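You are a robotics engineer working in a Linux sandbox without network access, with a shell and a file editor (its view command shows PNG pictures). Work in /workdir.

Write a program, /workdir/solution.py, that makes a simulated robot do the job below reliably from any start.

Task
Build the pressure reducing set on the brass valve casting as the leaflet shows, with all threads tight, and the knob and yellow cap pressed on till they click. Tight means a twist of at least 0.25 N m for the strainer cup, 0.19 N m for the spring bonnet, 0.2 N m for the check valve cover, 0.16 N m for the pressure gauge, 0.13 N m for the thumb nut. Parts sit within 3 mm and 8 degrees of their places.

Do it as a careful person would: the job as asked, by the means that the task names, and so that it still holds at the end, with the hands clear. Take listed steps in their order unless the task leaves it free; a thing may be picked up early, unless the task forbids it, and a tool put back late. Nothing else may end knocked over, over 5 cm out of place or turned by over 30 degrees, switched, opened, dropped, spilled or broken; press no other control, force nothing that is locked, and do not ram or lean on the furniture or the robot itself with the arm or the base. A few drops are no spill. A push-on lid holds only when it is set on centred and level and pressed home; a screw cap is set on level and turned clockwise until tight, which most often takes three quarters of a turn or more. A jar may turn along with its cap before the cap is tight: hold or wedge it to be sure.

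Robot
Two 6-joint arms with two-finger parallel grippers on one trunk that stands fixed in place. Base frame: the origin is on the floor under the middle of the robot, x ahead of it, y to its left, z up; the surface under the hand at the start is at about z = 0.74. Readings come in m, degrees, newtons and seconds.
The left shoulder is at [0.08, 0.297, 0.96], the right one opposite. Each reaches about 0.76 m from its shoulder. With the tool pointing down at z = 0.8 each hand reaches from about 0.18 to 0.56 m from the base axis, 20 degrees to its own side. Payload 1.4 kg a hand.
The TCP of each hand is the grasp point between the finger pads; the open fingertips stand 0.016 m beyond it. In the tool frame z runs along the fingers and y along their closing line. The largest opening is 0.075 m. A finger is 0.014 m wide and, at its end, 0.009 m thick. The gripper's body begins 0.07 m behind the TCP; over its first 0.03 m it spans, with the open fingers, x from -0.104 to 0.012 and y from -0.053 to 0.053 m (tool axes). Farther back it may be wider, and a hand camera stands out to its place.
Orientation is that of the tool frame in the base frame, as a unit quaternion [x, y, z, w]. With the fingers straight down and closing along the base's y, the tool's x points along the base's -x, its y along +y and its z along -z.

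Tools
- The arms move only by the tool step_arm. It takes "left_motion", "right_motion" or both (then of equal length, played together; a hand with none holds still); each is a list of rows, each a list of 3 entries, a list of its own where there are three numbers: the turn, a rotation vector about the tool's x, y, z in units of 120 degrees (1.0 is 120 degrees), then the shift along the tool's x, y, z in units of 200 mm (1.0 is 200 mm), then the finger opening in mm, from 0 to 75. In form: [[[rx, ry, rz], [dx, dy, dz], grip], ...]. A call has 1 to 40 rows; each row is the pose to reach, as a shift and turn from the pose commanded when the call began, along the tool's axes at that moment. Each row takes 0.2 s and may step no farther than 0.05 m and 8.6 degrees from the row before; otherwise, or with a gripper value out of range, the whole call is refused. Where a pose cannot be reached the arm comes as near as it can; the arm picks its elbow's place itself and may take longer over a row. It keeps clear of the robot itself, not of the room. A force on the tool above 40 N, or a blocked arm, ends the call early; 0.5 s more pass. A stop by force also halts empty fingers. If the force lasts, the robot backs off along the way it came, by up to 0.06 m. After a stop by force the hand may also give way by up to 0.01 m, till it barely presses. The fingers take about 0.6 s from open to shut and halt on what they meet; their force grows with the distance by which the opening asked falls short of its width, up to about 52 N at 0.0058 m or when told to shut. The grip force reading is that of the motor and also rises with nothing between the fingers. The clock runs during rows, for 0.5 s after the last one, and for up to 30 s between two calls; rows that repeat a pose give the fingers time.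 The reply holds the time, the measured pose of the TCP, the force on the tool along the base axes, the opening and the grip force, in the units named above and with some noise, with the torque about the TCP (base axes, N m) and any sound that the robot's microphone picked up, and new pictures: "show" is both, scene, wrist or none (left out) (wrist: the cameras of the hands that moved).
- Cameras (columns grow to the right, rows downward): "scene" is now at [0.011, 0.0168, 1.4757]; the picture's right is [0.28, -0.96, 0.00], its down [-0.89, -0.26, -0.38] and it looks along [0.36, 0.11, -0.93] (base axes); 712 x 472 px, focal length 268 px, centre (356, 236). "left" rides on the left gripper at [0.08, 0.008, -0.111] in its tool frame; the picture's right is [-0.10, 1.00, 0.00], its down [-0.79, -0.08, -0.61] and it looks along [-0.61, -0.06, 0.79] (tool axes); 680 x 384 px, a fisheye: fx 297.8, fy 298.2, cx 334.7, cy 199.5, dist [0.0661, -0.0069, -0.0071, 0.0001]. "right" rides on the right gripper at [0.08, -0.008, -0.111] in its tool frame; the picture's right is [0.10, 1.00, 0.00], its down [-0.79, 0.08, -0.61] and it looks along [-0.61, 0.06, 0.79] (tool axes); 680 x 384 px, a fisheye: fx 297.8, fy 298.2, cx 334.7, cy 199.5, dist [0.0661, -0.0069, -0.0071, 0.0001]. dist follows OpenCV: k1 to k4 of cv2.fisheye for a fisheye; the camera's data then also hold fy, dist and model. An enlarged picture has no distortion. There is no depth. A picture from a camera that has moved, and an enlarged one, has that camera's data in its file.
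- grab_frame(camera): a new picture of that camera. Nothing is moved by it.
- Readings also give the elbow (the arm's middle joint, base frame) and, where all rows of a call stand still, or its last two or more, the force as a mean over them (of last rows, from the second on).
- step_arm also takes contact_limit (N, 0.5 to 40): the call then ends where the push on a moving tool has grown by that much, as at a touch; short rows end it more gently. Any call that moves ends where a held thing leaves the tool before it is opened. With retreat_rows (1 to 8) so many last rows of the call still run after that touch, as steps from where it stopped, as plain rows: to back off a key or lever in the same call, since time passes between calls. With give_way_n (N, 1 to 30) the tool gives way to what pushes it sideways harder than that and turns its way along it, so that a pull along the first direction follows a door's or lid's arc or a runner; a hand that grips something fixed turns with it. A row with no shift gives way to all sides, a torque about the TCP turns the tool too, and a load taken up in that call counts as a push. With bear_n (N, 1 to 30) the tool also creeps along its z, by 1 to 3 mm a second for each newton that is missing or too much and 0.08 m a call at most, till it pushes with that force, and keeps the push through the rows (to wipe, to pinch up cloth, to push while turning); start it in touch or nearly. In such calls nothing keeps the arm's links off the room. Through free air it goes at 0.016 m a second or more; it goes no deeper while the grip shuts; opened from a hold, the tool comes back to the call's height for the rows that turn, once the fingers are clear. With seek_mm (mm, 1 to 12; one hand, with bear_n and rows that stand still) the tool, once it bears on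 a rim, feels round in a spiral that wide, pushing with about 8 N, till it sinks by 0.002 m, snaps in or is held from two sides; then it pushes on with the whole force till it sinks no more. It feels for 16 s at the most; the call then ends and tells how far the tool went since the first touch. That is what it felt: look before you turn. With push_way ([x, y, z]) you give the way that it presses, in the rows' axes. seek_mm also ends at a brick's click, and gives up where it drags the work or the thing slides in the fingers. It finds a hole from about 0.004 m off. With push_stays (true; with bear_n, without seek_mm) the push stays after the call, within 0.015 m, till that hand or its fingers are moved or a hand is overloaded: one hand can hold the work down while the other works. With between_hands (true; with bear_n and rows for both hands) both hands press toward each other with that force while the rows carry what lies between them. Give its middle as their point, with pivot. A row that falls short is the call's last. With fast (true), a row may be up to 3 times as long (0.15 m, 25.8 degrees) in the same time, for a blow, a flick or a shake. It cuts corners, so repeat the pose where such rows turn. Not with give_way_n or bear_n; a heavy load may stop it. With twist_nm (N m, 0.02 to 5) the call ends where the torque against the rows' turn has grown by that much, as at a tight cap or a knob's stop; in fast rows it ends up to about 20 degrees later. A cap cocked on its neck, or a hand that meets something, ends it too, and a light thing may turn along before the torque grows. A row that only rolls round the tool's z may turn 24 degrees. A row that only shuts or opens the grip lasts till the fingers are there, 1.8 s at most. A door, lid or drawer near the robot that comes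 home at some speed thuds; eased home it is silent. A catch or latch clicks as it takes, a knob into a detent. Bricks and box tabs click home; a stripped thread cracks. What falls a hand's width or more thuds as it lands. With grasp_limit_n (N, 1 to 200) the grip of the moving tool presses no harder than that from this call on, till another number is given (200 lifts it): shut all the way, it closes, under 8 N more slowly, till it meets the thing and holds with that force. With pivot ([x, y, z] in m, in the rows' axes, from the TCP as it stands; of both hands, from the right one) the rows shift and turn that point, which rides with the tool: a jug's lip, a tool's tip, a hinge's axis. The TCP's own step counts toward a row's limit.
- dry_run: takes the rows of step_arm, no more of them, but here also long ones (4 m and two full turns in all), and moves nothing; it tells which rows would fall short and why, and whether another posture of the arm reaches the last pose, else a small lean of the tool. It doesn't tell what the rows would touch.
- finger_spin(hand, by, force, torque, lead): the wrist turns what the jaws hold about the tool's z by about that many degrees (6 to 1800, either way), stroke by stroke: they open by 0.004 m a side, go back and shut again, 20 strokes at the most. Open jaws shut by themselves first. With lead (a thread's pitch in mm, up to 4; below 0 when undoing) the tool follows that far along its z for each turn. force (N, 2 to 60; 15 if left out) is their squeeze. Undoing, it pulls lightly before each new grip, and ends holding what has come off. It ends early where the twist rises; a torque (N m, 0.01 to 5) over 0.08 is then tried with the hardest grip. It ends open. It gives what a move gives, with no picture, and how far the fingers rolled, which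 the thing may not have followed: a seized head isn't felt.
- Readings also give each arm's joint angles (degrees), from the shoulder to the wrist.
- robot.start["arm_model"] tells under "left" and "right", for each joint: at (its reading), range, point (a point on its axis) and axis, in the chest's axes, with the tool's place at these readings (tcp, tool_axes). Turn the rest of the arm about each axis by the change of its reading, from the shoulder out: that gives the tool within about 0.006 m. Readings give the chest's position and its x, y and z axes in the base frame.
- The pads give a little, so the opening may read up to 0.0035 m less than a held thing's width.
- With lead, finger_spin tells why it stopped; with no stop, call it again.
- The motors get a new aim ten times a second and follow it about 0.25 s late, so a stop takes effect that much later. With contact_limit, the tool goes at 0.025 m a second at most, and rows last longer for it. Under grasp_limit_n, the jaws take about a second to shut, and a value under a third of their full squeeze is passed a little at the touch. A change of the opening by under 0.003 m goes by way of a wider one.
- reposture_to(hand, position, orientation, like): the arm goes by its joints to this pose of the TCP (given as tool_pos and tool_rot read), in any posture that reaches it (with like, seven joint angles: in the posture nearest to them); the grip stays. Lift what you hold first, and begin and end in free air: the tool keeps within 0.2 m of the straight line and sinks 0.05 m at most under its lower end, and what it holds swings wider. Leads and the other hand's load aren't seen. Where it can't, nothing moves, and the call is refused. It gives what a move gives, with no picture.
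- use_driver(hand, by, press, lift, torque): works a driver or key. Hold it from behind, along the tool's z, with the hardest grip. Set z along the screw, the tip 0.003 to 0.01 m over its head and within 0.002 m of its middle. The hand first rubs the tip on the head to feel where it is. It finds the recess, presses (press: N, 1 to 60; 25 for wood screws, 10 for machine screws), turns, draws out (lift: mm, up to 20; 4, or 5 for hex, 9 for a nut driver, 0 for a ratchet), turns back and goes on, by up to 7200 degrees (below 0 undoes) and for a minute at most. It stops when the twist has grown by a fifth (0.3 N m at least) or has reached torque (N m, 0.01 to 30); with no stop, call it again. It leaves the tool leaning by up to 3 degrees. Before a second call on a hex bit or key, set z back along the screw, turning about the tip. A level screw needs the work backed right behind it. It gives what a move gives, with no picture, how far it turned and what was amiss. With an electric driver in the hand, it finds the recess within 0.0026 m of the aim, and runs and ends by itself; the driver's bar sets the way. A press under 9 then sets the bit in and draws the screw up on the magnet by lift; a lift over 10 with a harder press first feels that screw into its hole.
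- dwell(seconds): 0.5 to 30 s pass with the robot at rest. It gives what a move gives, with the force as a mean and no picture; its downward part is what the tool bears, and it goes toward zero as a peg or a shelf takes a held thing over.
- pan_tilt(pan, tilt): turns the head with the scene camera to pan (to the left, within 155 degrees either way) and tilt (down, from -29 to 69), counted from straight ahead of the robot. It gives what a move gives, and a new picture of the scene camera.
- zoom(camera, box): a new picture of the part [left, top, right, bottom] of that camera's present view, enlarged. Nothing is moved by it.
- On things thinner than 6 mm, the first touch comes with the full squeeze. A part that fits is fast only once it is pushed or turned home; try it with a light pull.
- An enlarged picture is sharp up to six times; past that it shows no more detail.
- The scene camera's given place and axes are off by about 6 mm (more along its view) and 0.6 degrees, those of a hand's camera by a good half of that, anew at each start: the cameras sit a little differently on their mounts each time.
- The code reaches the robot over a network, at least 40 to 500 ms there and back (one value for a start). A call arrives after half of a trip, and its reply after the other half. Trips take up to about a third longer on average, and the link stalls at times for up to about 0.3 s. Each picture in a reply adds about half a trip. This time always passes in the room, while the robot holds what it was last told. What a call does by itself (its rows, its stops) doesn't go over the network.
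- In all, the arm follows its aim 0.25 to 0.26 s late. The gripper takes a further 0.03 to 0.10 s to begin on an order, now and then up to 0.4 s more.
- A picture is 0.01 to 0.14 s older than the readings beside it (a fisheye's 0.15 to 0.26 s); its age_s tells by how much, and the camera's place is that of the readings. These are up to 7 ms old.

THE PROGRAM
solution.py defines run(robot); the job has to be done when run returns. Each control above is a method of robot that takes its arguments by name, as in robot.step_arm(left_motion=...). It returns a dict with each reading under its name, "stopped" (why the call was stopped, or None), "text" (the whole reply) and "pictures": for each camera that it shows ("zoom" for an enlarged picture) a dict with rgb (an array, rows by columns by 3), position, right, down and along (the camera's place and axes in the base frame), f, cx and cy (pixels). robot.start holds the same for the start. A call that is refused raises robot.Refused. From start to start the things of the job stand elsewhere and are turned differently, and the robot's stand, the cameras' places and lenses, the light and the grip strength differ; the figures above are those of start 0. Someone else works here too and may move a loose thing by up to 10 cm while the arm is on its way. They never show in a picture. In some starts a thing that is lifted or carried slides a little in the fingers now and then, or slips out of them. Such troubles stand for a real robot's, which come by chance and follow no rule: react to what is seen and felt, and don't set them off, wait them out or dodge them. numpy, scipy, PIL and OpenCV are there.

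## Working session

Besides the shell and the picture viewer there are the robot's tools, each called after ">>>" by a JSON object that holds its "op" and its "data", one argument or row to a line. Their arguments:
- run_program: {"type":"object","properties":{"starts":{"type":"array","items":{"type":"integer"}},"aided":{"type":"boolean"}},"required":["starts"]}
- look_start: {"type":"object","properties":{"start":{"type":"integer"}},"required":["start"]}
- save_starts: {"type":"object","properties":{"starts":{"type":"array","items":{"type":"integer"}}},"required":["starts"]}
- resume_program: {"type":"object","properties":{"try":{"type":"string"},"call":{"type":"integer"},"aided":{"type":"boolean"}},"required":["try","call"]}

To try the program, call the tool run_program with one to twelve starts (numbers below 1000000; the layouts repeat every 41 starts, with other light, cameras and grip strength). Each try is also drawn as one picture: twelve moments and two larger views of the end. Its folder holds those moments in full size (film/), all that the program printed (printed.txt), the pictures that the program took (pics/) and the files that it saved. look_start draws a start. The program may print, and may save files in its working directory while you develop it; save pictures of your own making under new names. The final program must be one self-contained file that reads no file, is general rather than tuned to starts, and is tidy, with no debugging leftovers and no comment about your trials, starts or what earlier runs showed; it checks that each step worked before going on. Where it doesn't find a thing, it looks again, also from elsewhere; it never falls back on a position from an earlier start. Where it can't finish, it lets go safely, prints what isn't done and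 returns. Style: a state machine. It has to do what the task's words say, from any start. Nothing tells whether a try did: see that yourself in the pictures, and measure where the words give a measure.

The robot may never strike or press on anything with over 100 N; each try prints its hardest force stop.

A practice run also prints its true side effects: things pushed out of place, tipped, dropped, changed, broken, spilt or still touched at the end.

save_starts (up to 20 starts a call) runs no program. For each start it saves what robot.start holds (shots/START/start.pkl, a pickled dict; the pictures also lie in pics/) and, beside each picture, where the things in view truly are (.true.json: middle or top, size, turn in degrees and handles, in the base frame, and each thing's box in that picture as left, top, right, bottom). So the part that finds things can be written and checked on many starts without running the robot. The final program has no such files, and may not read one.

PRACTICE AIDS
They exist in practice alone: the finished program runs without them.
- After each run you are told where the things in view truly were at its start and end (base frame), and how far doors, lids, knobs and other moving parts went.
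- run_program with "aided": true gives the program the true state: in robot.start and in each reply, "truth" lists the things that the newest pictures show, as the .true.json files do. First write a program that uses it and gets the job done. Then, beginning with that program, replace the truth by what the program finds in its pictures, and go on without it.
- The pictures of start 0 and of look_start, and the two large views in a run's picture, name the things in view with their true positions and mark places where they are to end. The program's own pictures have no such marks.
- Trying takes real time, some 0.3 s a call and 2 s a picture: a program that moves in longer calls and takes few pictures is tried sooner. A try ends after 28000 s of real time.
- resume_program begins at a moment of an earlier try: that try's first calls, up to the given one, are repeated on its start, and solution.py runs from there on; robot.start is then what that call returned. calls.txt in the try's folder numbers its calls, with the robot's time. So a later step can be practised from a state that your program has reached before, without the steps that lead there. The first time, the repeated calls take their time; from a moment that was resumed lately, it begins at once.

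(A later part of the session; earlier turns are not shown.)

```bash
cd /workdir; cat src/c_arm.py src/e_kit.py src/f_hand.py
```

```text
# ---------------------------------------------------------------- the arms

SIDE = {"left": 1, "right": -1}
SHOULDER_Z, SHOULDER_OUT = 0.96, 0.02
UPPER_ARM, FOREARM, FOREARM_BEND = 0.264, np.hypot(0.245, 0.06), np.arctan2(0.06, 0.245)
WRIST_LINK, HAND_LINK, HAND_OFFSET = 0.0739, 0.1664, 0.044
JOINT_LOW = np.array([-140, -88, 2, -88, -88, -118]) * DEG
JOINT_HIGH = np.array([140, 118, 175, 88, 88, 118]) * DEG
FRICTION_LAG = np.array([0.25, 0.78, 0.60, 0.40, 0.36, 0.38]) * DEG
WEIGHT_LAG = np.array([0, 0.08, -0.2, 0.1, 0, 0]) * DEG
JOINT_PLAY = 0.25 * DEG
OPEN = 75.0


def base_of(hand):
    return np.array([0.06, 0.3 * SIDE[hand], SHOULDER_Z])


def forward(hand, q):
    """The tool's pose at these joint angles, and the places of elbow, wrist and hand."""
    out, side = heading(q[0]), heading(q[0] + np.pi / 2)

    def link(angle):
        return np.sin(angle) * out + np.cos(angle) * UP

    pitch = q[1] + q[2] + q[3]
    elbow = base_of(hand) + SHOULDER_OUT * out + UPPER_ARM * link(q[1])
    wrist = elbow + FOREARM * link(q[1] + q[2] - FOREARM_BEND)
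    centre = wrist + WRIST_LINK * link(pitch)
    z = np.cos(q[4]) * link(pitch) + np.sin(q[4]) * side
    back = link(pitch + np.pi / 2)
    x = np.cos(q[5]) * back + np.sin(q[5]) * cross(z, back)
    return centre + HAND_LINK * z + HAND_OFFSET * x, np.array([x, cross(z, x), z]).T, (elbow, wrist, centre)


def inverse(hand, p, R):
    """Joint angles for tool poses (arrays allowed); NaN where the arm is too short."""
    x, z = R[..., :, 0], R[..., :, 2]
    centre = p - HAND_LINK * z - HAND_OFFSET * x - base_of(hand)
    yaw = np.arctan2(centre[..., 1], centre[..., 0])
    out = np.stack([np.cos(yaw), np.sin(yaw), 0 * yaw], -1)
    pitch = np.arctan2(np.sum(z * out, -1), z[..., 2]) % (2 * np.pi)
    lean = np.arcsin(np.clip(np.sum(z * cross(UP, out), -1), -1, 1))
    back = np.cos(pitch)[..., None] * out - np.sin(pitch)[..., None] * UP
    roll = np.arctan2(np.sum(x * cross(z, back), -1), np.sum(x * back, -1))
    far = norm(centre[..., :2]) - SHOULDER_OUT - WRIST_LINK * np.sin(pitch)
    high = centre[..., 2] - WRIST_LINK * np.cos(pitch)
    cosine = (far ** 2 + high ** 2 - UPPER_ARM ** 2 - FOREARM ** 2) / (2 * UPPER_ARM * FOREARM)
    bend = np.arccos(np.where(np.abs(cosine) <= 1, cosine, np.nan))
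    shoulder = np.arctan2(far, high) - np.arctan2(FOREARM * np.sin(bend), UPPER_ARM + FOREARM * np.cos(bend))
    elbow = bend + FOREARM_BEND
    return np.stack([yaw, shoulder, elbow, pitch - shoulder - elbow, lean, roll], -1)


def joint_room(q):
    """The least angle left to any joint's limit or to the stretched arm; negative beyond."""
    room = np.minimum(np.min(np.minimum(q - JOINT_LOW, JOINT_HIGH - q), -1),
                      (q[..., 2] - FOREARM_BEND - 12 * DEG) / 3)
    return np.where(np.isnan(room), -1.0, room)


class ArmModel:
    """Learns where the hand truly is from what the motors read.

    Its parameters are joint offsets, flex under weight, play, and the mounts of base and hand.
    """

    SIGMA = np.r_[[0.03] * 6, [0.003] * 4, [0.002] * 6, [0.012, 0.012, 0.004], [0.008] * 3,
                  [0.002] * 3, [0.005] * 3]
    PLAY_GUESS = np.array([-0.06, -0.1, -0.08, -0.17, -0.07, -0.05]) * DEG

    def __init__(self, hand):
        self.hand = hand
        self.x = np.zeros(len(self.SIGMA))
        self.x[10:16] = self.PLAY_GUESS
        self.info = np.diag(self.SIGMA ** -2.0)
        self.nudge = None

    def weight_torques(self, q):
        p, R, (elbow, wrist, centre) = forward(self.hand, q)
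        out, shoulder = heading(q[0]), base_of(self.hand)
        masses = [((shoulder + elbow) / 2, 1.2), ((elbow + wrist) / 2, 1.0), (centre, 0.4),
                  (centre + 0.07 * R[:, 2], 0.8)]
        torques = [sum(9.8 * m * (c - joint) @ out for c, m in masses[k:])
                   for k, joint in enumerate((shoulder, elbow, wrist))]
        return np.array(torques + [-0.55 * np.sin(q[4])])

    def predict(self, x, q, play, torques):
        bent = q + x[:6] + x[10:16] * play
        bent[1:5] += x[6:10] * torques
        p, R, _ = forward(self.hand, bent)
        base, tilt = base_of(self.hand), rot(x[19:22])
        return base + x[16:19] + tilt @ (p + R @ x[22:25] - base), tilt @ R @ rot(x[25:28])

    def pose(self, q, play):
        p, R = self.predict(self.x, q, play, self.weight_torques(q))
        if self.nudge is None:
            return p, R
        where, shift, turn = self.nudge
        near = np.exp(-(norm(q - where) / 0.7) ** 2)
        return p + near * shift, rot(near * turn) @ R

    def joints(self, p, R, play):
        """The motor angles that put the hand truly at this pose."""
        aim_p, aim_R = p, R
        q = inverse(self.hand, p, R)
        for _ in range(4):
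            if np.isnan(q).any():
                q = inverse(self.hand, aim_p - 0.03 * unit(at_height(p - base_of(self.hand), 0)), aim_R)
                if np.isnan(q).any():
                    return q
            read_p, read_R, _ = forward(self.hand, q)
            true_p, true_R = self.pose(q, play)
            aim_p, aim_R = read_p + p - true_p, read_R @ true_R.T @ R
            q = inverse(self.hand, aim_p, aim_R)
        return q

    def learn(self, q, play, p, R, covariance):
        """Takes in a measured pose of the hand; covariance is that of its (shift, turn)."""
        torques, old = self.weight_torques(q), self.x

        def miss(x):
            model_p, model_R = self.predict(x, q, play, torques)
            return np.r_[p - model_p, rotvec(R @ model_R.T)]

        scatter = np.diag(np.r_[[0.6 * MM] * 3, [0.1 * DEG] * 3] ** 2)
        whiten = np.linalg.cholesky(np.linalg.inv(covariance + scatter)).T
        prior = np.linalg.cholesky(self.info).T
        self.x, self.info = gauss_newton(lambda x: np.r_[whiten @ miss(x), prior @ (x - old)],
                                         old, np.full(len(old), 1e-6))
        rest = scatter @ np.linalg.solve(covariance + scatter, miss(self.x))
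        self.nudge = (q, rest[:3], rest[3:])


class Arm:
    """One arm, moved in true coordinates.

    The motors' aim is kept as joint angles; it is unknown after a call that the robot steered itself.
    """

    def __init__(self, robot, hand):
        self.robot, self.hand = robot, hand
        self.model = ArmModel(hand)
        self.play = np.zeros(6)
        self.grip, self.clicked = OPEN, False
        self.q = self.aim = None
        self.read(robot.start)
        self.camera = View(robot.start["pictures"][hand])
        p, R, _ = forward(hand, self.q)
        self.mount_p, self.mount_R = R.T @ (self.camera.p - p), R.T @ self.camera.R

    def read(self, reply):
        def value(name):
            return np.array(reply[f"{self.hand}_{name}"], float)

        q = inverse(self.hand, value("tool_pos"), from_quaternion(value("tool_rot")))
        if np.isnan(q).any():
            q = self.q
        if self.q is not None:
            self.play = np.clip(self.play + (q - self.q) / JOINT_PLAY * 2, -1, 1)
        self.q, self.reply = q, reply
        self.force, self.torque = value("contact_force"), value("torque")
        self.width = float(value("grip_width")) / MM
        self.clicked |= "snap" in str(reply.get("heard"))
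        return reply

    @property
    def pose(self):
        return self.model.pose(self.q, self.play)

    def solve(self, p, R):
        q = self.model.joints(p, R, self.play)
        q = self.model.joints(p, R, np.clip(self.play + np.nan_to_num(q - self.q) / JOINT_PLAY * 2, -1, 1))
        if joint_room(q) < 0:
            raise Trouble(f"the {self.hand} arm cannot reach there")
        return q

    def reaches(self, p, R, margin):
        return joint_room(self.model.joints(p, R, np.zeros(6))) > margin

    def solve_near(self, p, R):
        """As solve, but the tool may lean outward to reach farther."""
        side = cross(unit(at_height(p - base_of(self.hand), 0)), UP)
        for lean in np.arange(0, 50, 4) * DEG:
            q = self.model.joints(p, rot(side * lean) @ R, self.play)
            if joint_room(q) >= 0:
                return q
        raise Trouble(f"the {self.hand} arm cannot reach there")

    def rows(self, aims, grips):
        p0, R0, _ = forward(self.hand, self.q if self.aim is None else self.aim)
        poses = [forward(self.hand, q)[:2] for q in aims]
        return {self.hand + "_motion": [
            [(rotvec(R0.T @ R) / (120 * DEG)).tolist(), (R0.T @ (p - p0) / 0.2).tolist(),
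             float(np.clip(grip, 0, OPEN))] for (p, R), grip in zip(poses, grips)]}

    def blocked(self, postures):
        """Asks the robot which of these postures would meet its own body."""
        aims = [*np.linspace(self.q, postures[0], 7)[1:-1], *postures]
        text = self.robot.dry_run(**self.rows(aims, [self.grip] * len(aims)))["text"]
        short = re.search(r"fall short: row ([\d, ]+)", text)
        return np.isin(np.arange(len(postures)) + 6, [int(row) for row in re.findall(r"\d+", short[1] if short else "")])

    def send(self, aims, **options):
        reply = self.read(self.robot.step_arm(**self.rows(aims, [self.grip] * len(aims)), **options))
        self.aim = None if reply["stopped"] or "bear_n" in options else aims[-1]
        return reply

    def stay(self, rows=1, grip=None, **options):
        """Rows that stand still: to work the fingers, or to let the robot press."""
        self.grip = self.grip if grip is None else grip
        aim = self.aim
        reply = self.send([self.q if aim is None else aim] * rows, **options)
        if aim is None:
            self.aim = None
        return reply

    def twist(self, angle, **options):
        """Adds to the aim a turn about the tool's z, and holds it for a reading."""
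        rows = [[[0, 0, angle / (120 * DEG)], [0, 0, 0], self.grip]] * 3
        self.aim = None
        return self.read(self.robot.step_arm(**{self.hand + "_motion": rows}, **options))

    def relax(self):
        """Takes the load off the joints."""
        self.aim_at(self.q)
        self.aim = self.q if self.aim is None else self.aim

    def aim_at(self, aim):
        """Gives the motors an aim near by, whatever their aim was before."""
        p, R, _ = forward(self.hand, aim)
        try:
            reply = self.read(self.robot.reposture_to(
                hand=self.hand, position=p.tolist(), orientation=to_quaternion(R).tolist(),
                like=self.reply[f"{self.hand}_joint angles"]))
        except self.robot.Refused:
            return self.send([aim])
        self.aim = None if reply["stopped"] else aim
        return reply

    def rest(self):
        """Lets the joints creep to a halt."""
        self.read(self.robot.dwell(seconds=0.5))

    def lead(self, path):
        """Aims that lead a joint path by the friction, so that the joints follow it."""
        aims, last = [], self.q
        lag = np.zeros(6) if self.aim is None else np.clip(self.aim - self.q, -2 * FRICTION_LAG, 2 * FRICTION_LAG)
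        softness = (0.25 + 0.9 * np.exp(-norm(path[-1] - self.q) / (1.5 * DEG))) * DEG
        for q in path:
            step = q - last
            lag = lag + (WEIGHT_LAG + np.sign(step) * FRICTION_LAG - lag) * (1 - np.exp(-np.abs(step) / softness))
            aims.append(np.clip(q + lag, JOINT_LOW, JOINT_HIGH))
            last = q
        return aims

    def split(self, aims, shift, turn):
        """Adds rows where a step would be too long."""
        rows, last = [], self.aim
        for q in aims:
            for count in itertools.count(1):
                steps = [last + (q - last) * k / count for k in range(count + 1)]
                poses = [forward(self.hand, s) for s in steps]
                if all(norm(b[0] - a[0]) <= shift and norm(rotvec(b[1] @ a[1].T)) <= turn
                       for a, b in zip(poses, poses[1:])):
                    break
            rows += steps[1:]
            last = q
        return rows

    def play_path(self, path, fast=False, grip=None, **options):
        """Follows a joint path; gives the last reply, which tells of any stop."""
        if self.aim is None:
            self.relax()
        reach = 2.2 if fast else 1.0
        rows = self.split(self.lead(path), 0.046 * reach, 8.2 * DEG * reach)
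        self.grip = self.grip if grip is None else grip
        if fast:
            rows.append(rows[-1])
            options["fast"] = True
        for first in range(0, len(rows), 40):
            reply = self.send(rows[first:first + 40], **options)
            if self.aim is None:
                break
        return reply

    def line(self, p, R, step):
        """The joint path of a straight move."""
        p0, R0 = self.pose
        turn = rotvec(R @ R0.T)
        count = int(max(1, np.ceil(norm(p - p0) / step), np.ceil(norm(turn) / (7 * DEG))))
        return [self.solve(p0 + (p - p0) * k / count, rot(turn * k / count) @ R0) for k in range(1, count + 1)]

    def move(self, p, R, step=0.03, **options):
        return self.play_path(self.line(p, R, step), **options)

    def creep(self, q):
        """A short and exact step."""
        return self.aim_at(self.lead([q])[-1])

    def approach(self, p, R, within):
        """Creeps to a pose in free air; within is how far off it may stay along each axis, in mm."""
        goal = p
        for count in range(4):
            self.creep(self.solve_near(goal, R))
            miss = p - self.pose[0]
            if norm(miss / within) < MM:
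                break
            goal = goal + np.clip(miss, -3 * MM, 3 * MM) / 2 * (count > 0)

    def place_camera(self, view):
        """Gives a picture just taken by this hand's camera its true pose."""
        p, R = self.pose
        return view.posed(p + R @ self.mount_p, R @ forward(self.hand, self.q)[1].T @ view.R)

    def learn(self, guess, view, info):
        """Takes in a picture whose pose was guessed as one thing and found to be another."""
        p, R = self.pose
        turn = view.R @ guess.R.T
        lever = turn @ (p - guess.p)
        carry = np.eye(6)
        carry[:3, 3:] = cross(np.eye(3), lever).T
        self.model.learn(self.q, self.play, view.p + lever, turn @ R, carry @ np.linalg.inv(info) @ carry.T)


# ---------------------------------------------------------------- the kit

MAT, WOOD, BRASS, BLACK, WHITE, GREY, STEEL, BLUE, GREEN, YELLOW, ORANGE, RED, CLEAR = range(13)
ALONG_X = rot([0, np.pi / 2, 0])


def ring(inner, outer, height, colour):
    return Lathe([(inner, 0, colour), (outer, 0), (outer, height), (inner, height)])


SHAPES = {
    "cup seal": ring(18, 21.5, 3.6, BLACK),
    "strainer mesh": Lathe([(9.3, 0, WHITE), (11.6, 0), (11.6, 5.3, GREY), (11.6, 54.7, WHITE), (11.6, 60),
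                            (9.3, 60, BLACK)]),
    "strainer cup": Lathe([(18, 0, BLACK), (21.6, 0), (21.6, 14), (19.3, 14, CLEAR), (19.3, 55), (16.5, 61), (0, 61),
                           (0, 57), (15.5, 57), (15.5, 14, BLACK), (18, 14)]),
    "reducer cartridge": Lathe([(0, 0, BLUE), (11, 0), (11, 16), (6, 16, BRASS), (6, 31.7), (4.8, 33), (0, 33)]),
    "diaphragm": Lathe([(6.4, 0, BLACK), (18, 0), (18, 3), (10, 3, STEEL), (10, 12.3), (9, 13.2), (6.4, 13.2)]),
    "slip ring": ring(14.6, 17.9, 10, WHITE),
    "coil spring": ring(10.2, 13.2, 40, GREEN),
    "spring plate": Lathe([(0, 0, BRASS), (9.2, 0), (9.2, 6), (13.6, 6), (13.6, 9), (6, 9), (6, 18), (5, 19), (0, 19)]),
    "spring bonnet": Lathe([(22.5, 0, BLACK), (25.3, 0), (25.3, 16.7), (23.5, 18.8), (18.3, 18.8), (18.3, 60.4),
                            (17, 62), (8, 62, BRASS), (8, 71.7), (6.8, 73), (0, 73), (0, 58, BLACK), (14.5, 58),
                            (14.5, 14), (22.5, 14)]),
    "setting knob": Lathe([(8.3, 0, GREEN), (17, 0), (17, 15.9), (15, 18), (0, 18), (0, 10), (8.3, 10)]),
    "fibre washer": ring(13.3, 16.5, 3.2, ORANGE),
    "check valve": Lathe([(0, 0, WHITE), (10, 0), (10, 22), (7, 22, GREY), (7, 35.4), (0, 35.4)]),
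    "check valve cover": Lathe([(13.5, 0, BRASS), (16.5, 0), (16.5, 11.4), (15.5, 12.5), (10.9, 12.5), (10.9, 21),
                                (12.6, 21), (12.6, 26), (11.9, 27.4), (0, 27.4), (0, 23), (8, 23), (8, 10),
                                (13.5, 10)]),
    "pressure gauge": Lathe([(0, 0, BRASS), (6.6, 0), (6.6, 14), (9.6, 14), (9.6, 23, BLACK), (18.5, 23), (20.3, 24.2),
                             (20.3, 41), (18.4, 42, WHITE), (0, 42)]),
    "test point cap": Lathe([(5.2, 0, YELLOW), (8.1, 0), (8.1, 15.5), (7, 17), (0, 17), (0, 11), (5.2, 11)]),
    "thumb nut": Lathe([(3.5, 0, BRASS), (6, 0), (6, 4.8), (9.4, 4.8), (9.4, 13.8), (3.5, 13.8)]),
    "stop lever": Group(Block((-8.9, -7.4, 0), (-4.85, 7.4, 8), STEEL), Block((4.85, -7.4, 0), (8.9, 7.4, 8), STEEL),
                        Block((-4.85, -7.4, 0), (4.85, -3.5, 8), STEEL), Block((-4.85, 3.5, 0), (4.85, 7.4, 8), STEEL),
                        Block((8.9, -7.4, 4.5), (24, 7.4, 8), STEEL), Block((24, -8.3, 2), (55.5, 8.3, 11.5), RED)),
}

PORTS = {"stem": -113, "strainer": -57, "reducer": 3, "check": 57, "test": 88, "gauge": 122}


def port(name, *profile):
    return Lathe([(0, 14, BRASS), *profile]), (PORTS[name] * MM, 0, 0)


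CASTING = Group(
    port("stem", (17, 14), (19.5, 25), (10, 39), (10, 47.3), (3, 47.3), (3, 64.3), (1.9, 65.4), (0, 65.4)),
    port("strainer", (19, 14), (22, 30), (22, 42.2), (17.4, 42.2), (17.4, 54.5), (16.5, 55.5), (13.8, 55.5),
         (12.5, 54.2), (12.5, 37), (0, 37)),
    port("reducer", (21, 14), (24, 30), (24, 53.6), (21.4, 53.6), (21.4, 64.3), (20.6, 65.2), (19.2, 65.2),
         (18.4, 64.2), (18.4, 53.4), (12.8, 53.4), (11.8, 52.4), (11.8, 37), (0, 37)),
    port("check", (14, 14), (16.3, 30), (16.3, 50), (12.9, 50), (12.9, 60.7), (12.1, 61.5), (11.4, 61.5), (10.3, 60.4),
         (10.3, 37), (0, 37)),
    port("test", (8.4, 14), (8.4, 45), (4.6, 45), (4.6, 54.2), (3.6, 55.4), (0, 55.4)),
    port("gauge", (10.4, 14), (10.4, 51.5), (8.1, 51.5), (6.8, 50.4), (6.8, 37), (0, 37)),
    (Lathe([(0, 0, BRASS), (12.8, 0), (12.8, 13), (19.3, 13), (19.3, 25), (16.3, 25), (16.3, 299), (19.3, 299),
            (19.3, 311), (12.8, 311), (12.8, 324), (0, 324)]), (-0.161, 0, 0.0215), ALONG_X),
    *[Block((s - 10.3, -36, 0), (s + 10.3, 36, 6), BRASS) for s in (-57, 97)],
    Block((-117.4, -3.1, 47), (-108.6, 3.1, 55), BRASS), Block((-147, -4.3, 38), (-140, 4.3, 49), BRASS))


class Kind:
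    """What is known of a part; heights are in mm above the casting's feet.

    seat: where its foot ends up. mouth: where its foot can first catch on something.
    start: where its foot is when it is let go, or when turning or pressing begins.
    tip: how far above its foot the fingertips hold it for fitting.
    plain: the share of its edges that must be met in a picture of it in its place. fix: how it is made fast.
    """

    def __init__(self, name, port, seat, start, mouth, tip, plain, fix=None, torque=0.0, pitch=1.5,
                 either_way=False, top_heavy=False):
        self.name, self.shape, self.port, self.plain = name, SHAPES[name], PORTS[port] * MM, plain
        self.seat, self.start, self.mouth, self.tip = seat * MM, start * MM, mouth * MM, tip * MM
        self.fix, self.torque, self.pitch = fix, torque, pitch * MM
        self.round, self.either_way, self.top_heavy = isinstance(self.shape, Lathe), either_way, top_heavy
        self.seated = Solid(self.shape, [self.port, 0, self.seat], rot_z(np.pi))

    @cached_property
    def points(self):
        return skin_of(self.shape, 1.5 * MM)[0]

    @cached_property
    def colours(self):
        return skin_of(self.shape, 1.5 * MM)[2]

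    @cached_property
    def height(self):
        return self.points[:, 2].max()

    @cached_property
    def diameter(self):
        return 2 * self.points[:, 1].max()


KINDS = {kind.name: kind for kind in (
    Kind("cup seal", "strainer", 42, 43, 55.5, 0, 0.7, either_way=True),
    Kind("strainer mesh", "strainer", 37, 38, 55.5, 38, 0.5, either_way=True),
    Kind("strainer cup", "strainer", 46, 50.5, 55.5, 36, 0.55, "screw", 0.25),
    Kind("reducer cartridge", "reducer", 37, 41, 53.5, 25, 0.65),
    Kind("diaphragm", "reducer", 53, 60, 70, 7, 0.7),
    Kind("slip ring", "reducer", 57, 60.5, 65, 5.5, 0.7, either_way=True),
    Kind("coil spring", "reducer", 57, 58, 68, 22, 0.43, either_way=True),
    Kind("spring plate", "reducer", 91, 91.5, 97, 12, 0.7),
    Kind("spring bonnet", "reducer", 53, 57.7, 65, 40, 0.6, "screw", 0.19),
    Kind("setting knob", "reducer", 115, 118, 126, 3, 0.6, "click"),
    Kind("fibre washer", "check", 49, 50.5, 61.5, 0, 0.8, either_way=True),
    Kind("check valve", "check", 37, 40, 61.5, 26, 0.55),
    Kind("check valve cover", "check", 53, 57.3, 61.5, 4, 0.55, "screw", 0.2),
    Kind("test point cap", "test", 44, 47, 55.4, 8, 0.6, "click"),
    Kind("pressure gauge", "gauge", 40, 44, 51.5, 27, 0.6, "screw", 0.16, top_heavy=True),
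    Kind("stop lever", "stem", 48, 49, 65.6, 1, 0.6),
    Kind("thumb nut", "stem", 56, 62, 65.6, 6, 0.6, "screw", 0.13, pitch=1.0))}


@lru_cache(maxsize=None)
def assembly(*names):
    """The casting with these parts in their places, as one shape."""
    pieces = CASTING.pieces + [piece for name in names for piece in KINDS[name].seated.pieces()]
    return Group(*[(piece.shape, piece.p, piece.R) for piece in pieces])


def peg(x, y, radius, height):
    return Solid(Lathe([(0, 0, WOOD), (radius, 0), (radius, height), (0, height)]), (x * MM, y * MM, 0))


PEGS = [peg(100, 140, 12, 10), peg(-38, 140, 19, 13), peg(-38, 70, 14, 10), peg(-38, -70, 14, 13),
        peg(30, 70, 14, 11), peg(100, -140, 11, 13),
        Solid(Block((-116, 14, 0), (-88, 26, 10), WOOD)), Solid(Block((-116, 62, 0), (-88, 69, 10), WOOD))]
SOCKETS = {name: Solid(SHAPES[name], np.array(place) * MM, rot_z(np.pi / 2)) for name, place in (
    ("strainer mesh", (100, 140, 10)), ("cup seal", (-38, 140, 10)), ("diaphragm", (-38, 70, 10)),
    ("fibre washer", (-38, -70, 10)), ("stop lever", (-102, 20, 6)))}
LEAFLET = Hull([(x, y, z) for x, z in ((-4, 0), (-4, 6), (120, 275), (170, 275), (170, 0)) for y in (-218, 218)])
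BODY = Solid(Hull(list(itertools.product((-100, 160), (-450, 450), (735, 860)))))


# ---------------------------------------------------------------- the gripper

FINGERTIP = 16.5 * MM
FINGER_OUTLINE = np.array([[(5.4, 6.5, -3.2), (5.4, 3.3, 14.8)], [(5.4, 0, 14.8), (-5.0, 0, 14.8)],
                           [(-5.0, 0, 14.8), (-23.2, 0.5, -3.2)]]) * MM


def finger(side):
    """One finger in the tool frame, with its pad on the plane y = 0."""
    levels = [(15.5, -5.2, 3.4), (-5, -25, 7), (-36, -56, 22), (-50, -92, 28), (-62, -92, 28)]
    return Group(*[Hull([(x, side * y, z) for z, back, thick in pair for x in (5.6, back) for y in (0, thick)])
                   for pair in zip(levels, levels[1:])])


FINGERS = {side: finger(side) for side in (-1, 1)}
PALM = Hull(list(itertools.product((-107, 15), (-56, 56), (-102, -60))))


def fingers_at(p, R, width):
    """The fingers' pieces for a tool pose and an opening in mm."""
    return [Solid(piece.shape, p + R[:, 1] * side * width * MM / 2, R)
            for side, group in FINGERS.items() for piece in group.pieces]


def find_mount(view, width):
    """The camera's true place in the tool frame, from a picture of the open fingers in that frame."""
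    share = np.linspace(0.12, 0.88, 14)[:, None]
    line = np.concatenate([a + share * (b - a) for a, b in FINGER_OUTLINE]) + [0, width * MM / 2, 0]
    along = np.repeat(unit(FINGER_OUTLINE[:, 1] - FINGER_OUTLINE[:, 0]), len(share), 0)
    image, pixels = tone(view, 2.0), []
    shifts = np.stack(np.meshgrid(*[np.arange(-70, 71, 2)] * 2), -1).reshape(-1, 1, 2)
    for mirror in ([1, 1, 1], [1, -1, 1]):
        guess = view.project(line * mirror)
        normals = 2 * unit(view.project((line + 1e-4 * along) * mirror) - guess)[:, ::-1] * [1, -1]
        contrast = norm(sample(image, guess + shifts + normals) - sample(image, guess + shifts - normals))
        pixels.append(guess + shifts[np.minimum(contrast, 1.2).mean(1).argmax()])
    points, tangents = (np.r_[v, v * [1, -1, 1]] for v in (line, along))
    p = gauss_newton(lambda p: (view.posed(p, view.R).project(points) - np.concatenate(pixels)).ravel(),
                     view.p, np.full(3, 1e-5))[0]
    p, met, _ = fit_edges(lambda _: [(lambda p: (view.posed(p, view.R), points), tangents, None)],
                          p, [4 * MM] * 3, np.array([1, 0.6, 0.4]) * MM)
    return p if met > 0.6 and norm(p - view.p) < 14 * MM else None
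```

```bash
cd /workdir; cat src/g_plan.py src/h_rig.py
```

```text
# ---------------------------------------------------------------- room for the gripper

FINGER_BULK = np.array([(-62, -94, 30), (-50, -94, 30), (-36, -58, 23), (-5, -26, 9), (16.5, -5.4, 5)])


def box_outline(low, high, spacing):
    return Block(low, high, BLACK).skin(spacing * MM)[0]


HAND_BULK = np.concatenate([box_outline((-107, -56, -102), (15, 56, -60), 7),
                            box_outline((-80, -36, -180), (-8, 36, -102), 9),
                            box_outline((15, -26, -140), (100, 26, -103), 8)])


@lru_cache(maxsize=64)
def gripper_cloud(shut, opened):
    """Points in the tool frame that cover the gripper while it shuts; the openings are in mm."""
    points = []
    for z in np.r_[16.5:-8:-2.5, -10:-62:-6]:
        back, thick = (np.interp(z, FINGER_BULK[:, 0], FINGER_BULK[:, k]) for k in (1, 2))
        spacing, inner, outer = 3 if z > -8 else 7, shut / 2, opened / 2 + thick
        xs, ys = (np.linspace(a, b, int((b - a) / spacing) + 2) for a, b in ((back, 5.6), (inner, outer)))
        points += [(x, side * y, z) for x in xs for y in ys for side in (-1, 1)
                   if z > 16 or x in (back, 5.6) or y in (inner, outer)]
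    return np.r_[np.array(points) * MM, HAND_BULK]


def placed(cloud, p, R):
    """A cloud of points at each of several poses."""
    return p[..., None, :] + cloud @ np.swapaxes(R, -1, -2)


def cells_of(points):
    cells = np.rint((points[..., :2] - MAP_ORIGIN) / MM).astype(np.int32)
    return np.clip(cells[..., 0], 0, MAP_SHAPE[0] - 1), np.clip(cells[..., 1], 0, MAP_SHAPE[1] - 1)


class Terrain:
    """The heights of everything on the bench; the gripper always comes from above."""

    MARGINS = np.array([1.5, 3, 6, 10]) * MM

    def __init__(self, floor, solids):
        self.floor, self.things, self.levels = floor, np.zeros(MAP_SHAPE, np.float32), {}
        for solid in solids:
            points = solid.skin(1.5 * MM)[0]
            np.maximum.at(self.things, cells_of(points), points[:, 2].astype(np.float32))

    def overlap(self, points, margin):
        """How far each cloud of points would have to rise to keep a margin from things."""
        if margin not in self.levels:
            reach = int(margin / MM + 0.6)
            level = np.maximum(self.floor, self.things + np.float32(0.7 * margin))
            level = cv2.dilate(level, np.ones((2 * round(0.42 * reach) + 1,) * 2, np.uint8))
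            self.levels[margin] = cv2.dilate(level, cv2.getStructuringElement(cv2.MORPH_CROSS, (3, 3)),
                                             iterations=reach - round(0.42 * reach))
        return np.max(self.levels[margin][cells_of(points)] - points[..., 2], -1)

    def crowding(self, points):
        """The cost of a cloud's nearness to things; endless where it would touch them."""
        cost = np.inf
        for margin, lower in zip(self.MARGINS, (6, 2.5, 0.6, 0)):
            if self.overlap(points, margin) > 0.6 * MM:
                break
            cost = lower
        return cost


def best_first(nodes, limit=40.0):
    """Yields options by rising cost from (cost, node) pairs.

    A node that can be called is only worked out when its turn comes; it gives more such pairs,
    whose costs add to its own.
    """
    heap, count, spent = [], itertools.count(), 0.0
    while True:
        for cost, node in nodes:
            if spent + cost < limit:
                heapq.heappush(heap, (spent + cost, next(count), node))
        if not heap:
            return
        spent, _, node = heapq.heappop(heap)
        nodes = node() if callable(node) else ()
        if not callable(node):
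            node.cost = spent
            yield node


LEAN_LIMITS = (-48 * DEG, 36 * DEG)


def tool_turn(yaw, lean=0.0):
    """The tool pointing down; a lean below zero lowers its camera side."""
    return rot_z(yaw) @ rot([0, lean, 0]) @ DOWN


def pinched(kind, lean, point, depth):
    """A part's skin in the tool frame, with this point of it between the pads at this depth from the fingertips."""
    return (kind.points - point) @ tool_turn(0, lean) + UP * (FINGERTIP - depth)


def pad_contact(kind, lean, point, depth):
    """The width at which the pads meet a part, and the length along which they touch it."""
    local = pinched(kind, lean, point, depth)
    back = np.interp(local[:, 2] / MM, FINGER_BULK[:, 0], FINGER_BULK[:, 1]) * MM
    between = kind.points[(local[:, 2] < FINGERTIP) & (local[:, 0] < 5.4 * MM) & (local[:, 0] > back)]
    if not len(between):
        return 0.0, 0.0
    half = np.abs(between[:, 1]).max()
    touched = between[np.abs(between[:, 1]) > half - 0.3 * MM]
    if kind.round:
        touched = touched[np.abs(touched[:, 0]) < 2 * MM]
    return 2 * half, np.ptp(touched[:, 2]) if len(touched) else 0.0


@lru_cache(maxsize=None)
def pinches(kind, lean, final):
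    """Ways to hold a part with the tool leaning against its axis: (cost, point, depth, width)."""
    if not kind.round:
        options = [(np.array([x, 0, 5]) * MM, 4 * MM, cost) for x, cost in ((30, 0), (0, 9 if final else 1))]
    elif final:
        options = [(UP * (kind.tip + 2 * MM), 2 * MM, 0)]
    else:
        options = [(UP * h, depth, abs(h - kind.height / 2) / (20 * MM))
                   for h in np.arange(2 * MM, kind.height, 2 * MM) for depth in np.array([2, 5, 9]) * MM]
    found = []
    for point, depth, cost in options:
        width, length = pad_contact(kind, lean, point, depth)
        if not final:
            near = [pad_contact(kind, lean, point + UP * along * MM, depth + deeper * MM)[0]
                    for along, deeper in ((-3, 0), (3, 0), (0, 2))]
            cost += 3 * np.exp(-length / (5 * MM)) + 3 * (np.ptp([width, *near]) > 2 * MM)
        if final or length > 1.5 * MM:
            found.append((cost + 0.5 * (depth < 3 * MM), point, depth, width))
    kept, tips = [], []
    for cost, point, depth, width in sorted(found, key=lambda option: option[0]):
        tip = point + depth * tool_turn(0, lean)[:, 2]
        if (all(norm(point - other[1]) > min(5 * MM, kind.height / 5) or depth != other[2] for other in kept)
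                and all(norm(tip - other) > 1.5 * MM for other in tips)):
            kept.append((cost, point, depth, width))
            tips.append(tip)
    return kept[:12]


def fitting_holds(kind):
    """A part in the tool's frame as it is held for fitting, either way round, and the fingers' width."""
    _, point, depth, width = pinches(kind, 0.0, True)[0]
    return [Solid(kind.shape).relative(point + UP * (FINGERTIP - depth), tool_turn(yaw))
            for yaw in (0, np.pi)], round(width / MM)


class Stance:
    """A hand's pose in taking or leaving a part, with the openings in mm."""

    def __init__(self, arm, p, R, width, opening, lean=0.0):
        self.arm, self.p, self.R, self.width, self.opening, self.lean = arm, p, R, width, opening, lean
        self.cost = 0.0


def strain(arm, p, R):
    """The cost of poses near the end of an arm's reach, or with the wrist rolled far."""
    q = inverse(arm.hand, p, R) - arm.model.x[:6]
    room = joint_room(q)
    return np.where(room > 0.7 * DEG, 3 * np.exp(-np.abs(room) / (4 * DEG)) + 0.3 * np.abs(q[..., 5]), np.inf)


def blocked_view(terrain, arm, p, R, target):
    """Whether something stands between the hand's camera and a point."""
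    eye = p + R @ arm.mount_p
    sight = target + (eye - target)[..., None, :] * np.linspace(0.1, 0.9, 24)[:, None]
    return terrain.overlap(sight, 6 * MM) > 0


class GraspSearch:
    """The ways to take one part where it lies."""

    def __init__(self, kind, part, terrain):
        self.kind, self.part, self.terrain = kind, part, terrain
        self.own = Terrain(np.float32(0), [part])

    def at_lean(self, arms, lean, later=None):
        """Grasps with the tool at this lean against the part's axis.

        later is the tool's pitch when it puts the part down; without one, the grasps are for fitting.
        """
        R = self.part.R @ np.array([tool_turn(turn, lean) for turn in
                                    np.arange(0, 360, 7.5 if self.kind.round else 180) * DEG])
        pitch = np.arctan2(R[:, 2, 0], -R[:, 2, 2])
        sound = (np.abs(R[:, 2, 1]) < 0.3) & (pitch > LEAN_LIMITS[0] - 3 * DEG) & (pitch < LEAN_LIMITS[1] + 3 * DEG)
        R, tilt = R[sound], np.abs(pitch[sound]) / (30 * DEG) + 5 * np.abs(R[sound, 2, 1])
        for cost, point, depth, width in pinches(self.kind, lean, later is None) if sound.any() else ():
            if later is not None:
                lowest = [np.min(cloud @ tool_turn(0, later)[2]) for cloud in
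                          (pinched(self.kind, lean, point, depth), gripper_cloud(0, 0))]
                cost += max(lowest[0] - lowest[1] - MM, 0) / MM
            p = self.part.at(point) - R[:, :, 2] * (FINGERTIP - depth)
            for arm in arms:
                costs = cost + tilt + strain(arm, p, R)
                costs += 2 * blocked_view(self.terrain, arm, p + UP * 0.04, R, self.part.middle + UP * 5 * MM)
                for k in np.flatnonzero(np.isfinite(costs)):
                    yield costs[k], partial(self.openings, arm, p[k], R[k], round(width / MM), lean)

    def openings(self, arm, p, R, width, lean):
        for opening in {min(w, 74) for w in (width + 8, width + 16, round(self.kind.diameter / MM) + 14)}:
            cost = self.terrain.crowding(placed(gripper_cloud(width, opening), p, R))
            if np.isfinite(cost):
                cost += self.own.crowding(placed(gripper_cloud(opening, opening), p, R)) / 2
                yield cost + opening * 1e-3, Stance(arm, p, R, width, opening, lean)

    def for_turning(self, arms, quarters):
        """Grasps, the best first, from which the part can be put down so many quarter turns from upright."""
        nodes, steady = [], (3 if self.kind.top_heavy and not quarters else 10) * DEG
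        for lean in np.arange(-180, 180, 6) * DEG:
            pitch, rest = rest_pitch(self.kind, lean, quarters)
            if rest <= steady:
                nodes.append((rest / (4 * DEG) + abs(pitch) / (12 * DEG), partial(self.at_lean, arms, lean, pitch)))
        return best_first(nodes, 26)


def rest_pitch(kind, lean, quarters):
    """The tool's pitch for putting down a part held at this lean, and how far the part must then tip.

    The part is to rest so many quarter turns from upright.
    """
    wishes = wrap(lean + np.array([-1, 1]) * quarters * np.pi / 2)
    pitches = np.clip(wishes, LEAN_LIMITS[0], LEAN_LIMITS[1] + 6 * DEG * kind.top_heavy)
    best = np.argmin(np.abs(wishes - pitches) + 0.01 * np.abs(pitches))
    return pitches[best], abs(wishes[best] - pitches[best])


def places(kind, arm, held, width, quarters, terrain, spots, afterwards=lambda p, R: 0):
    """The ways to put down what a hand holds; afterwards gives the cost of the part's resting poses."""
    pitch = rest_pitch(kind, np.arctan2(held.axis[0], -held.axis[2]), quarters)[0]
    R = np.array([tool_turn(yaw, pitch) for yaw in np.arange(0, 360, 15) * DEG])
    cloud = np.r_[gripper_cloud(round(width), min(round(width) + 12, 75)), held.skin(3 * MM)[0]]

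    def crowding(p, R):
        yield 2 * terrain.crowding(placed(cloud, p, R)), Stance(arm, p, R, width, min(width + 12, OPEN))

    for cost, spot in spots[arm.hand]:
        p = spot - (R @ held.middle) * [1, 1, 0] - UP * np.min(cloud @ R[0, 2])
        for k, total in enumerate(cost + strain(arm, p, R) + afterwards(p + R @ held.p, R @ held.R)):
            yield total, partial(crowding, p[k], R[k])


# ---------------------------------------------------------------- cameras and arms together

HOME = {"left": np.array([0.30, 0.36, 0.97]), "right": np.array([0.30, -0.38, 0.97])}
HEAD_POSES = ((0, 62), (-6, 58), (6, 66))


class Rig:
    """The robot with its cameras, calibrated against the bench."""

    def __init__(self, robot):
        self.robot = robot
        self.arms = {hand: Arm(robot, hand) for hand in SIDE}
        self.head_poses = itertools.cycle(HEAD_POSES)
        self.head = self.rise = self.tilt = self.board = self.mat = None

    def swing(self, hand, p, R):
        """A quick move high above the bench."""
        arm = self.arms[hand]
        arm.play_path([arm.solve(p, R)], fast=True)

    def zoom(self, camera, wide, point, half):
        centre = np.clip(wide.project(point), half, wide.size - half)
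        reply = self.robot.zoom(camera=camera, box=np.r_[centre - half, centre + half].tolist())
        return View(reply["pictures"]["zoom"])

    def head_views(self):
        """The head camera's picture and enlarged tiles of it, taken with both arms out of the way."""
        for hand, side in SIDE.items():
            self.swing(hand, np.array([0.1, 0.6 * side, 1.0]), tool_turn(60 * DEG * side))
        if not self.board:
            self.head = dict(zip(("pan", "tilt"), next(self.head_poses)))
        wide = View(self.robot.pan_tilt(**self.head)["pictures"]["scene"])
        tiles = [self.zoom("scene", wide, np.array([x, y, 0.76]), wide.size / 12)
                 for x in (0.25, 0.43, 0.62) for y in (0.40, 0.14, -0.12, -0.38)]
        for hand in SIDE:
            self.swing(hand, HOME[hand], tool_turn(0))
        if not self.board:
            self.board, self.rise, self.tilt = fit_board(tiles)
        wide, *tiles = (view.posed(view.p + UP * self.rise, self.tilt @ view.R) for view in (wide, *tiles))
        self.mat = self.mat or MatMap(tiles)
        return wide, tiles

    def hand_view(self, hand, searches=(5, 3)):
        """A wide picture from a hand; tells too whether it refined what is known of that hand's pose."""
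        arm = self.arms[hand]
        arm.rest()
        raw = View(self.robot.grab_frame(camera=hand)["pictures"][hand])
        guess = arm.place_camera(raw)
        located = self.mat.locate(guess, searches)
        if located:
            arm.learn(guess, *located)
        return arm.place_camera(raw), bool(located)

    def hand_zoom(self, hand, point, half):
        """An enlarged picture round a point."""
        arm = self.arms[hand]
        arm.rest()
        p, R = arm.pose
        wide = arm.camera.posed(p + R @ arm.mount_p, R @ arm.mount_R)
        return arm.place_camera(self.zoom(hand, wide, point, np.clip(half * wide.scale(point), 57, 190)))

    def find_fingers(self, hand):
        arm = self.arms[hand]
        p, R = arm.pose
        view = self.hand_zoom(hand, p + R[:, 2] * 5 * MM, 0.062)
        mount = find_mount(view.posed(arm.mount_p, R.T @ view.R), arm.width)
        if mount is not None:
            arm.mount_p = mount
        return mount is not None

    def calibrate(self, hand):
        """Finds where the hand's camera sits, and where the hand truly is, from pictures of fingers and mat."""
        side, found, fingers = SIDE[hand], 0, False
        stops = ((0.38, 0.40, 0.96, 0, 0), (0.36, 0.36, 0.95, 70, 0), (0.38, 0.30, 0.95, -70, 0),
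                 (0.44, 0.30, 0.96, 0, -25), (0.33, 0.08, 0.95, -40, 0), (0.33, 0.44, 0.96, 30, -10),
                 (0.40, 0.20, 0.95, 30, 0), (0.36, 0.42, 0.95, -35, 0))
        for count, (x, y, z, yaw, pitch) in enumerate(stops):
            if count >= 5 and found >= 3 and fingers:
                break
            self.swing(hand, np.array([x, y * side, z]), tool_turn(yaw * side * DEG, pitch * DEG))
            fingers = fingers or self.find_fingers(hand)
            found += self.hand_view(hand, (36, 8, 3) if found < 3 else (14, 5, 3))[1]
        self.swing(hand, HOME[hand], tool_turn(0))
        if not (found and fingers):
            raise Trouble(f"the {hand} hand's camera could not be calibrated")
```

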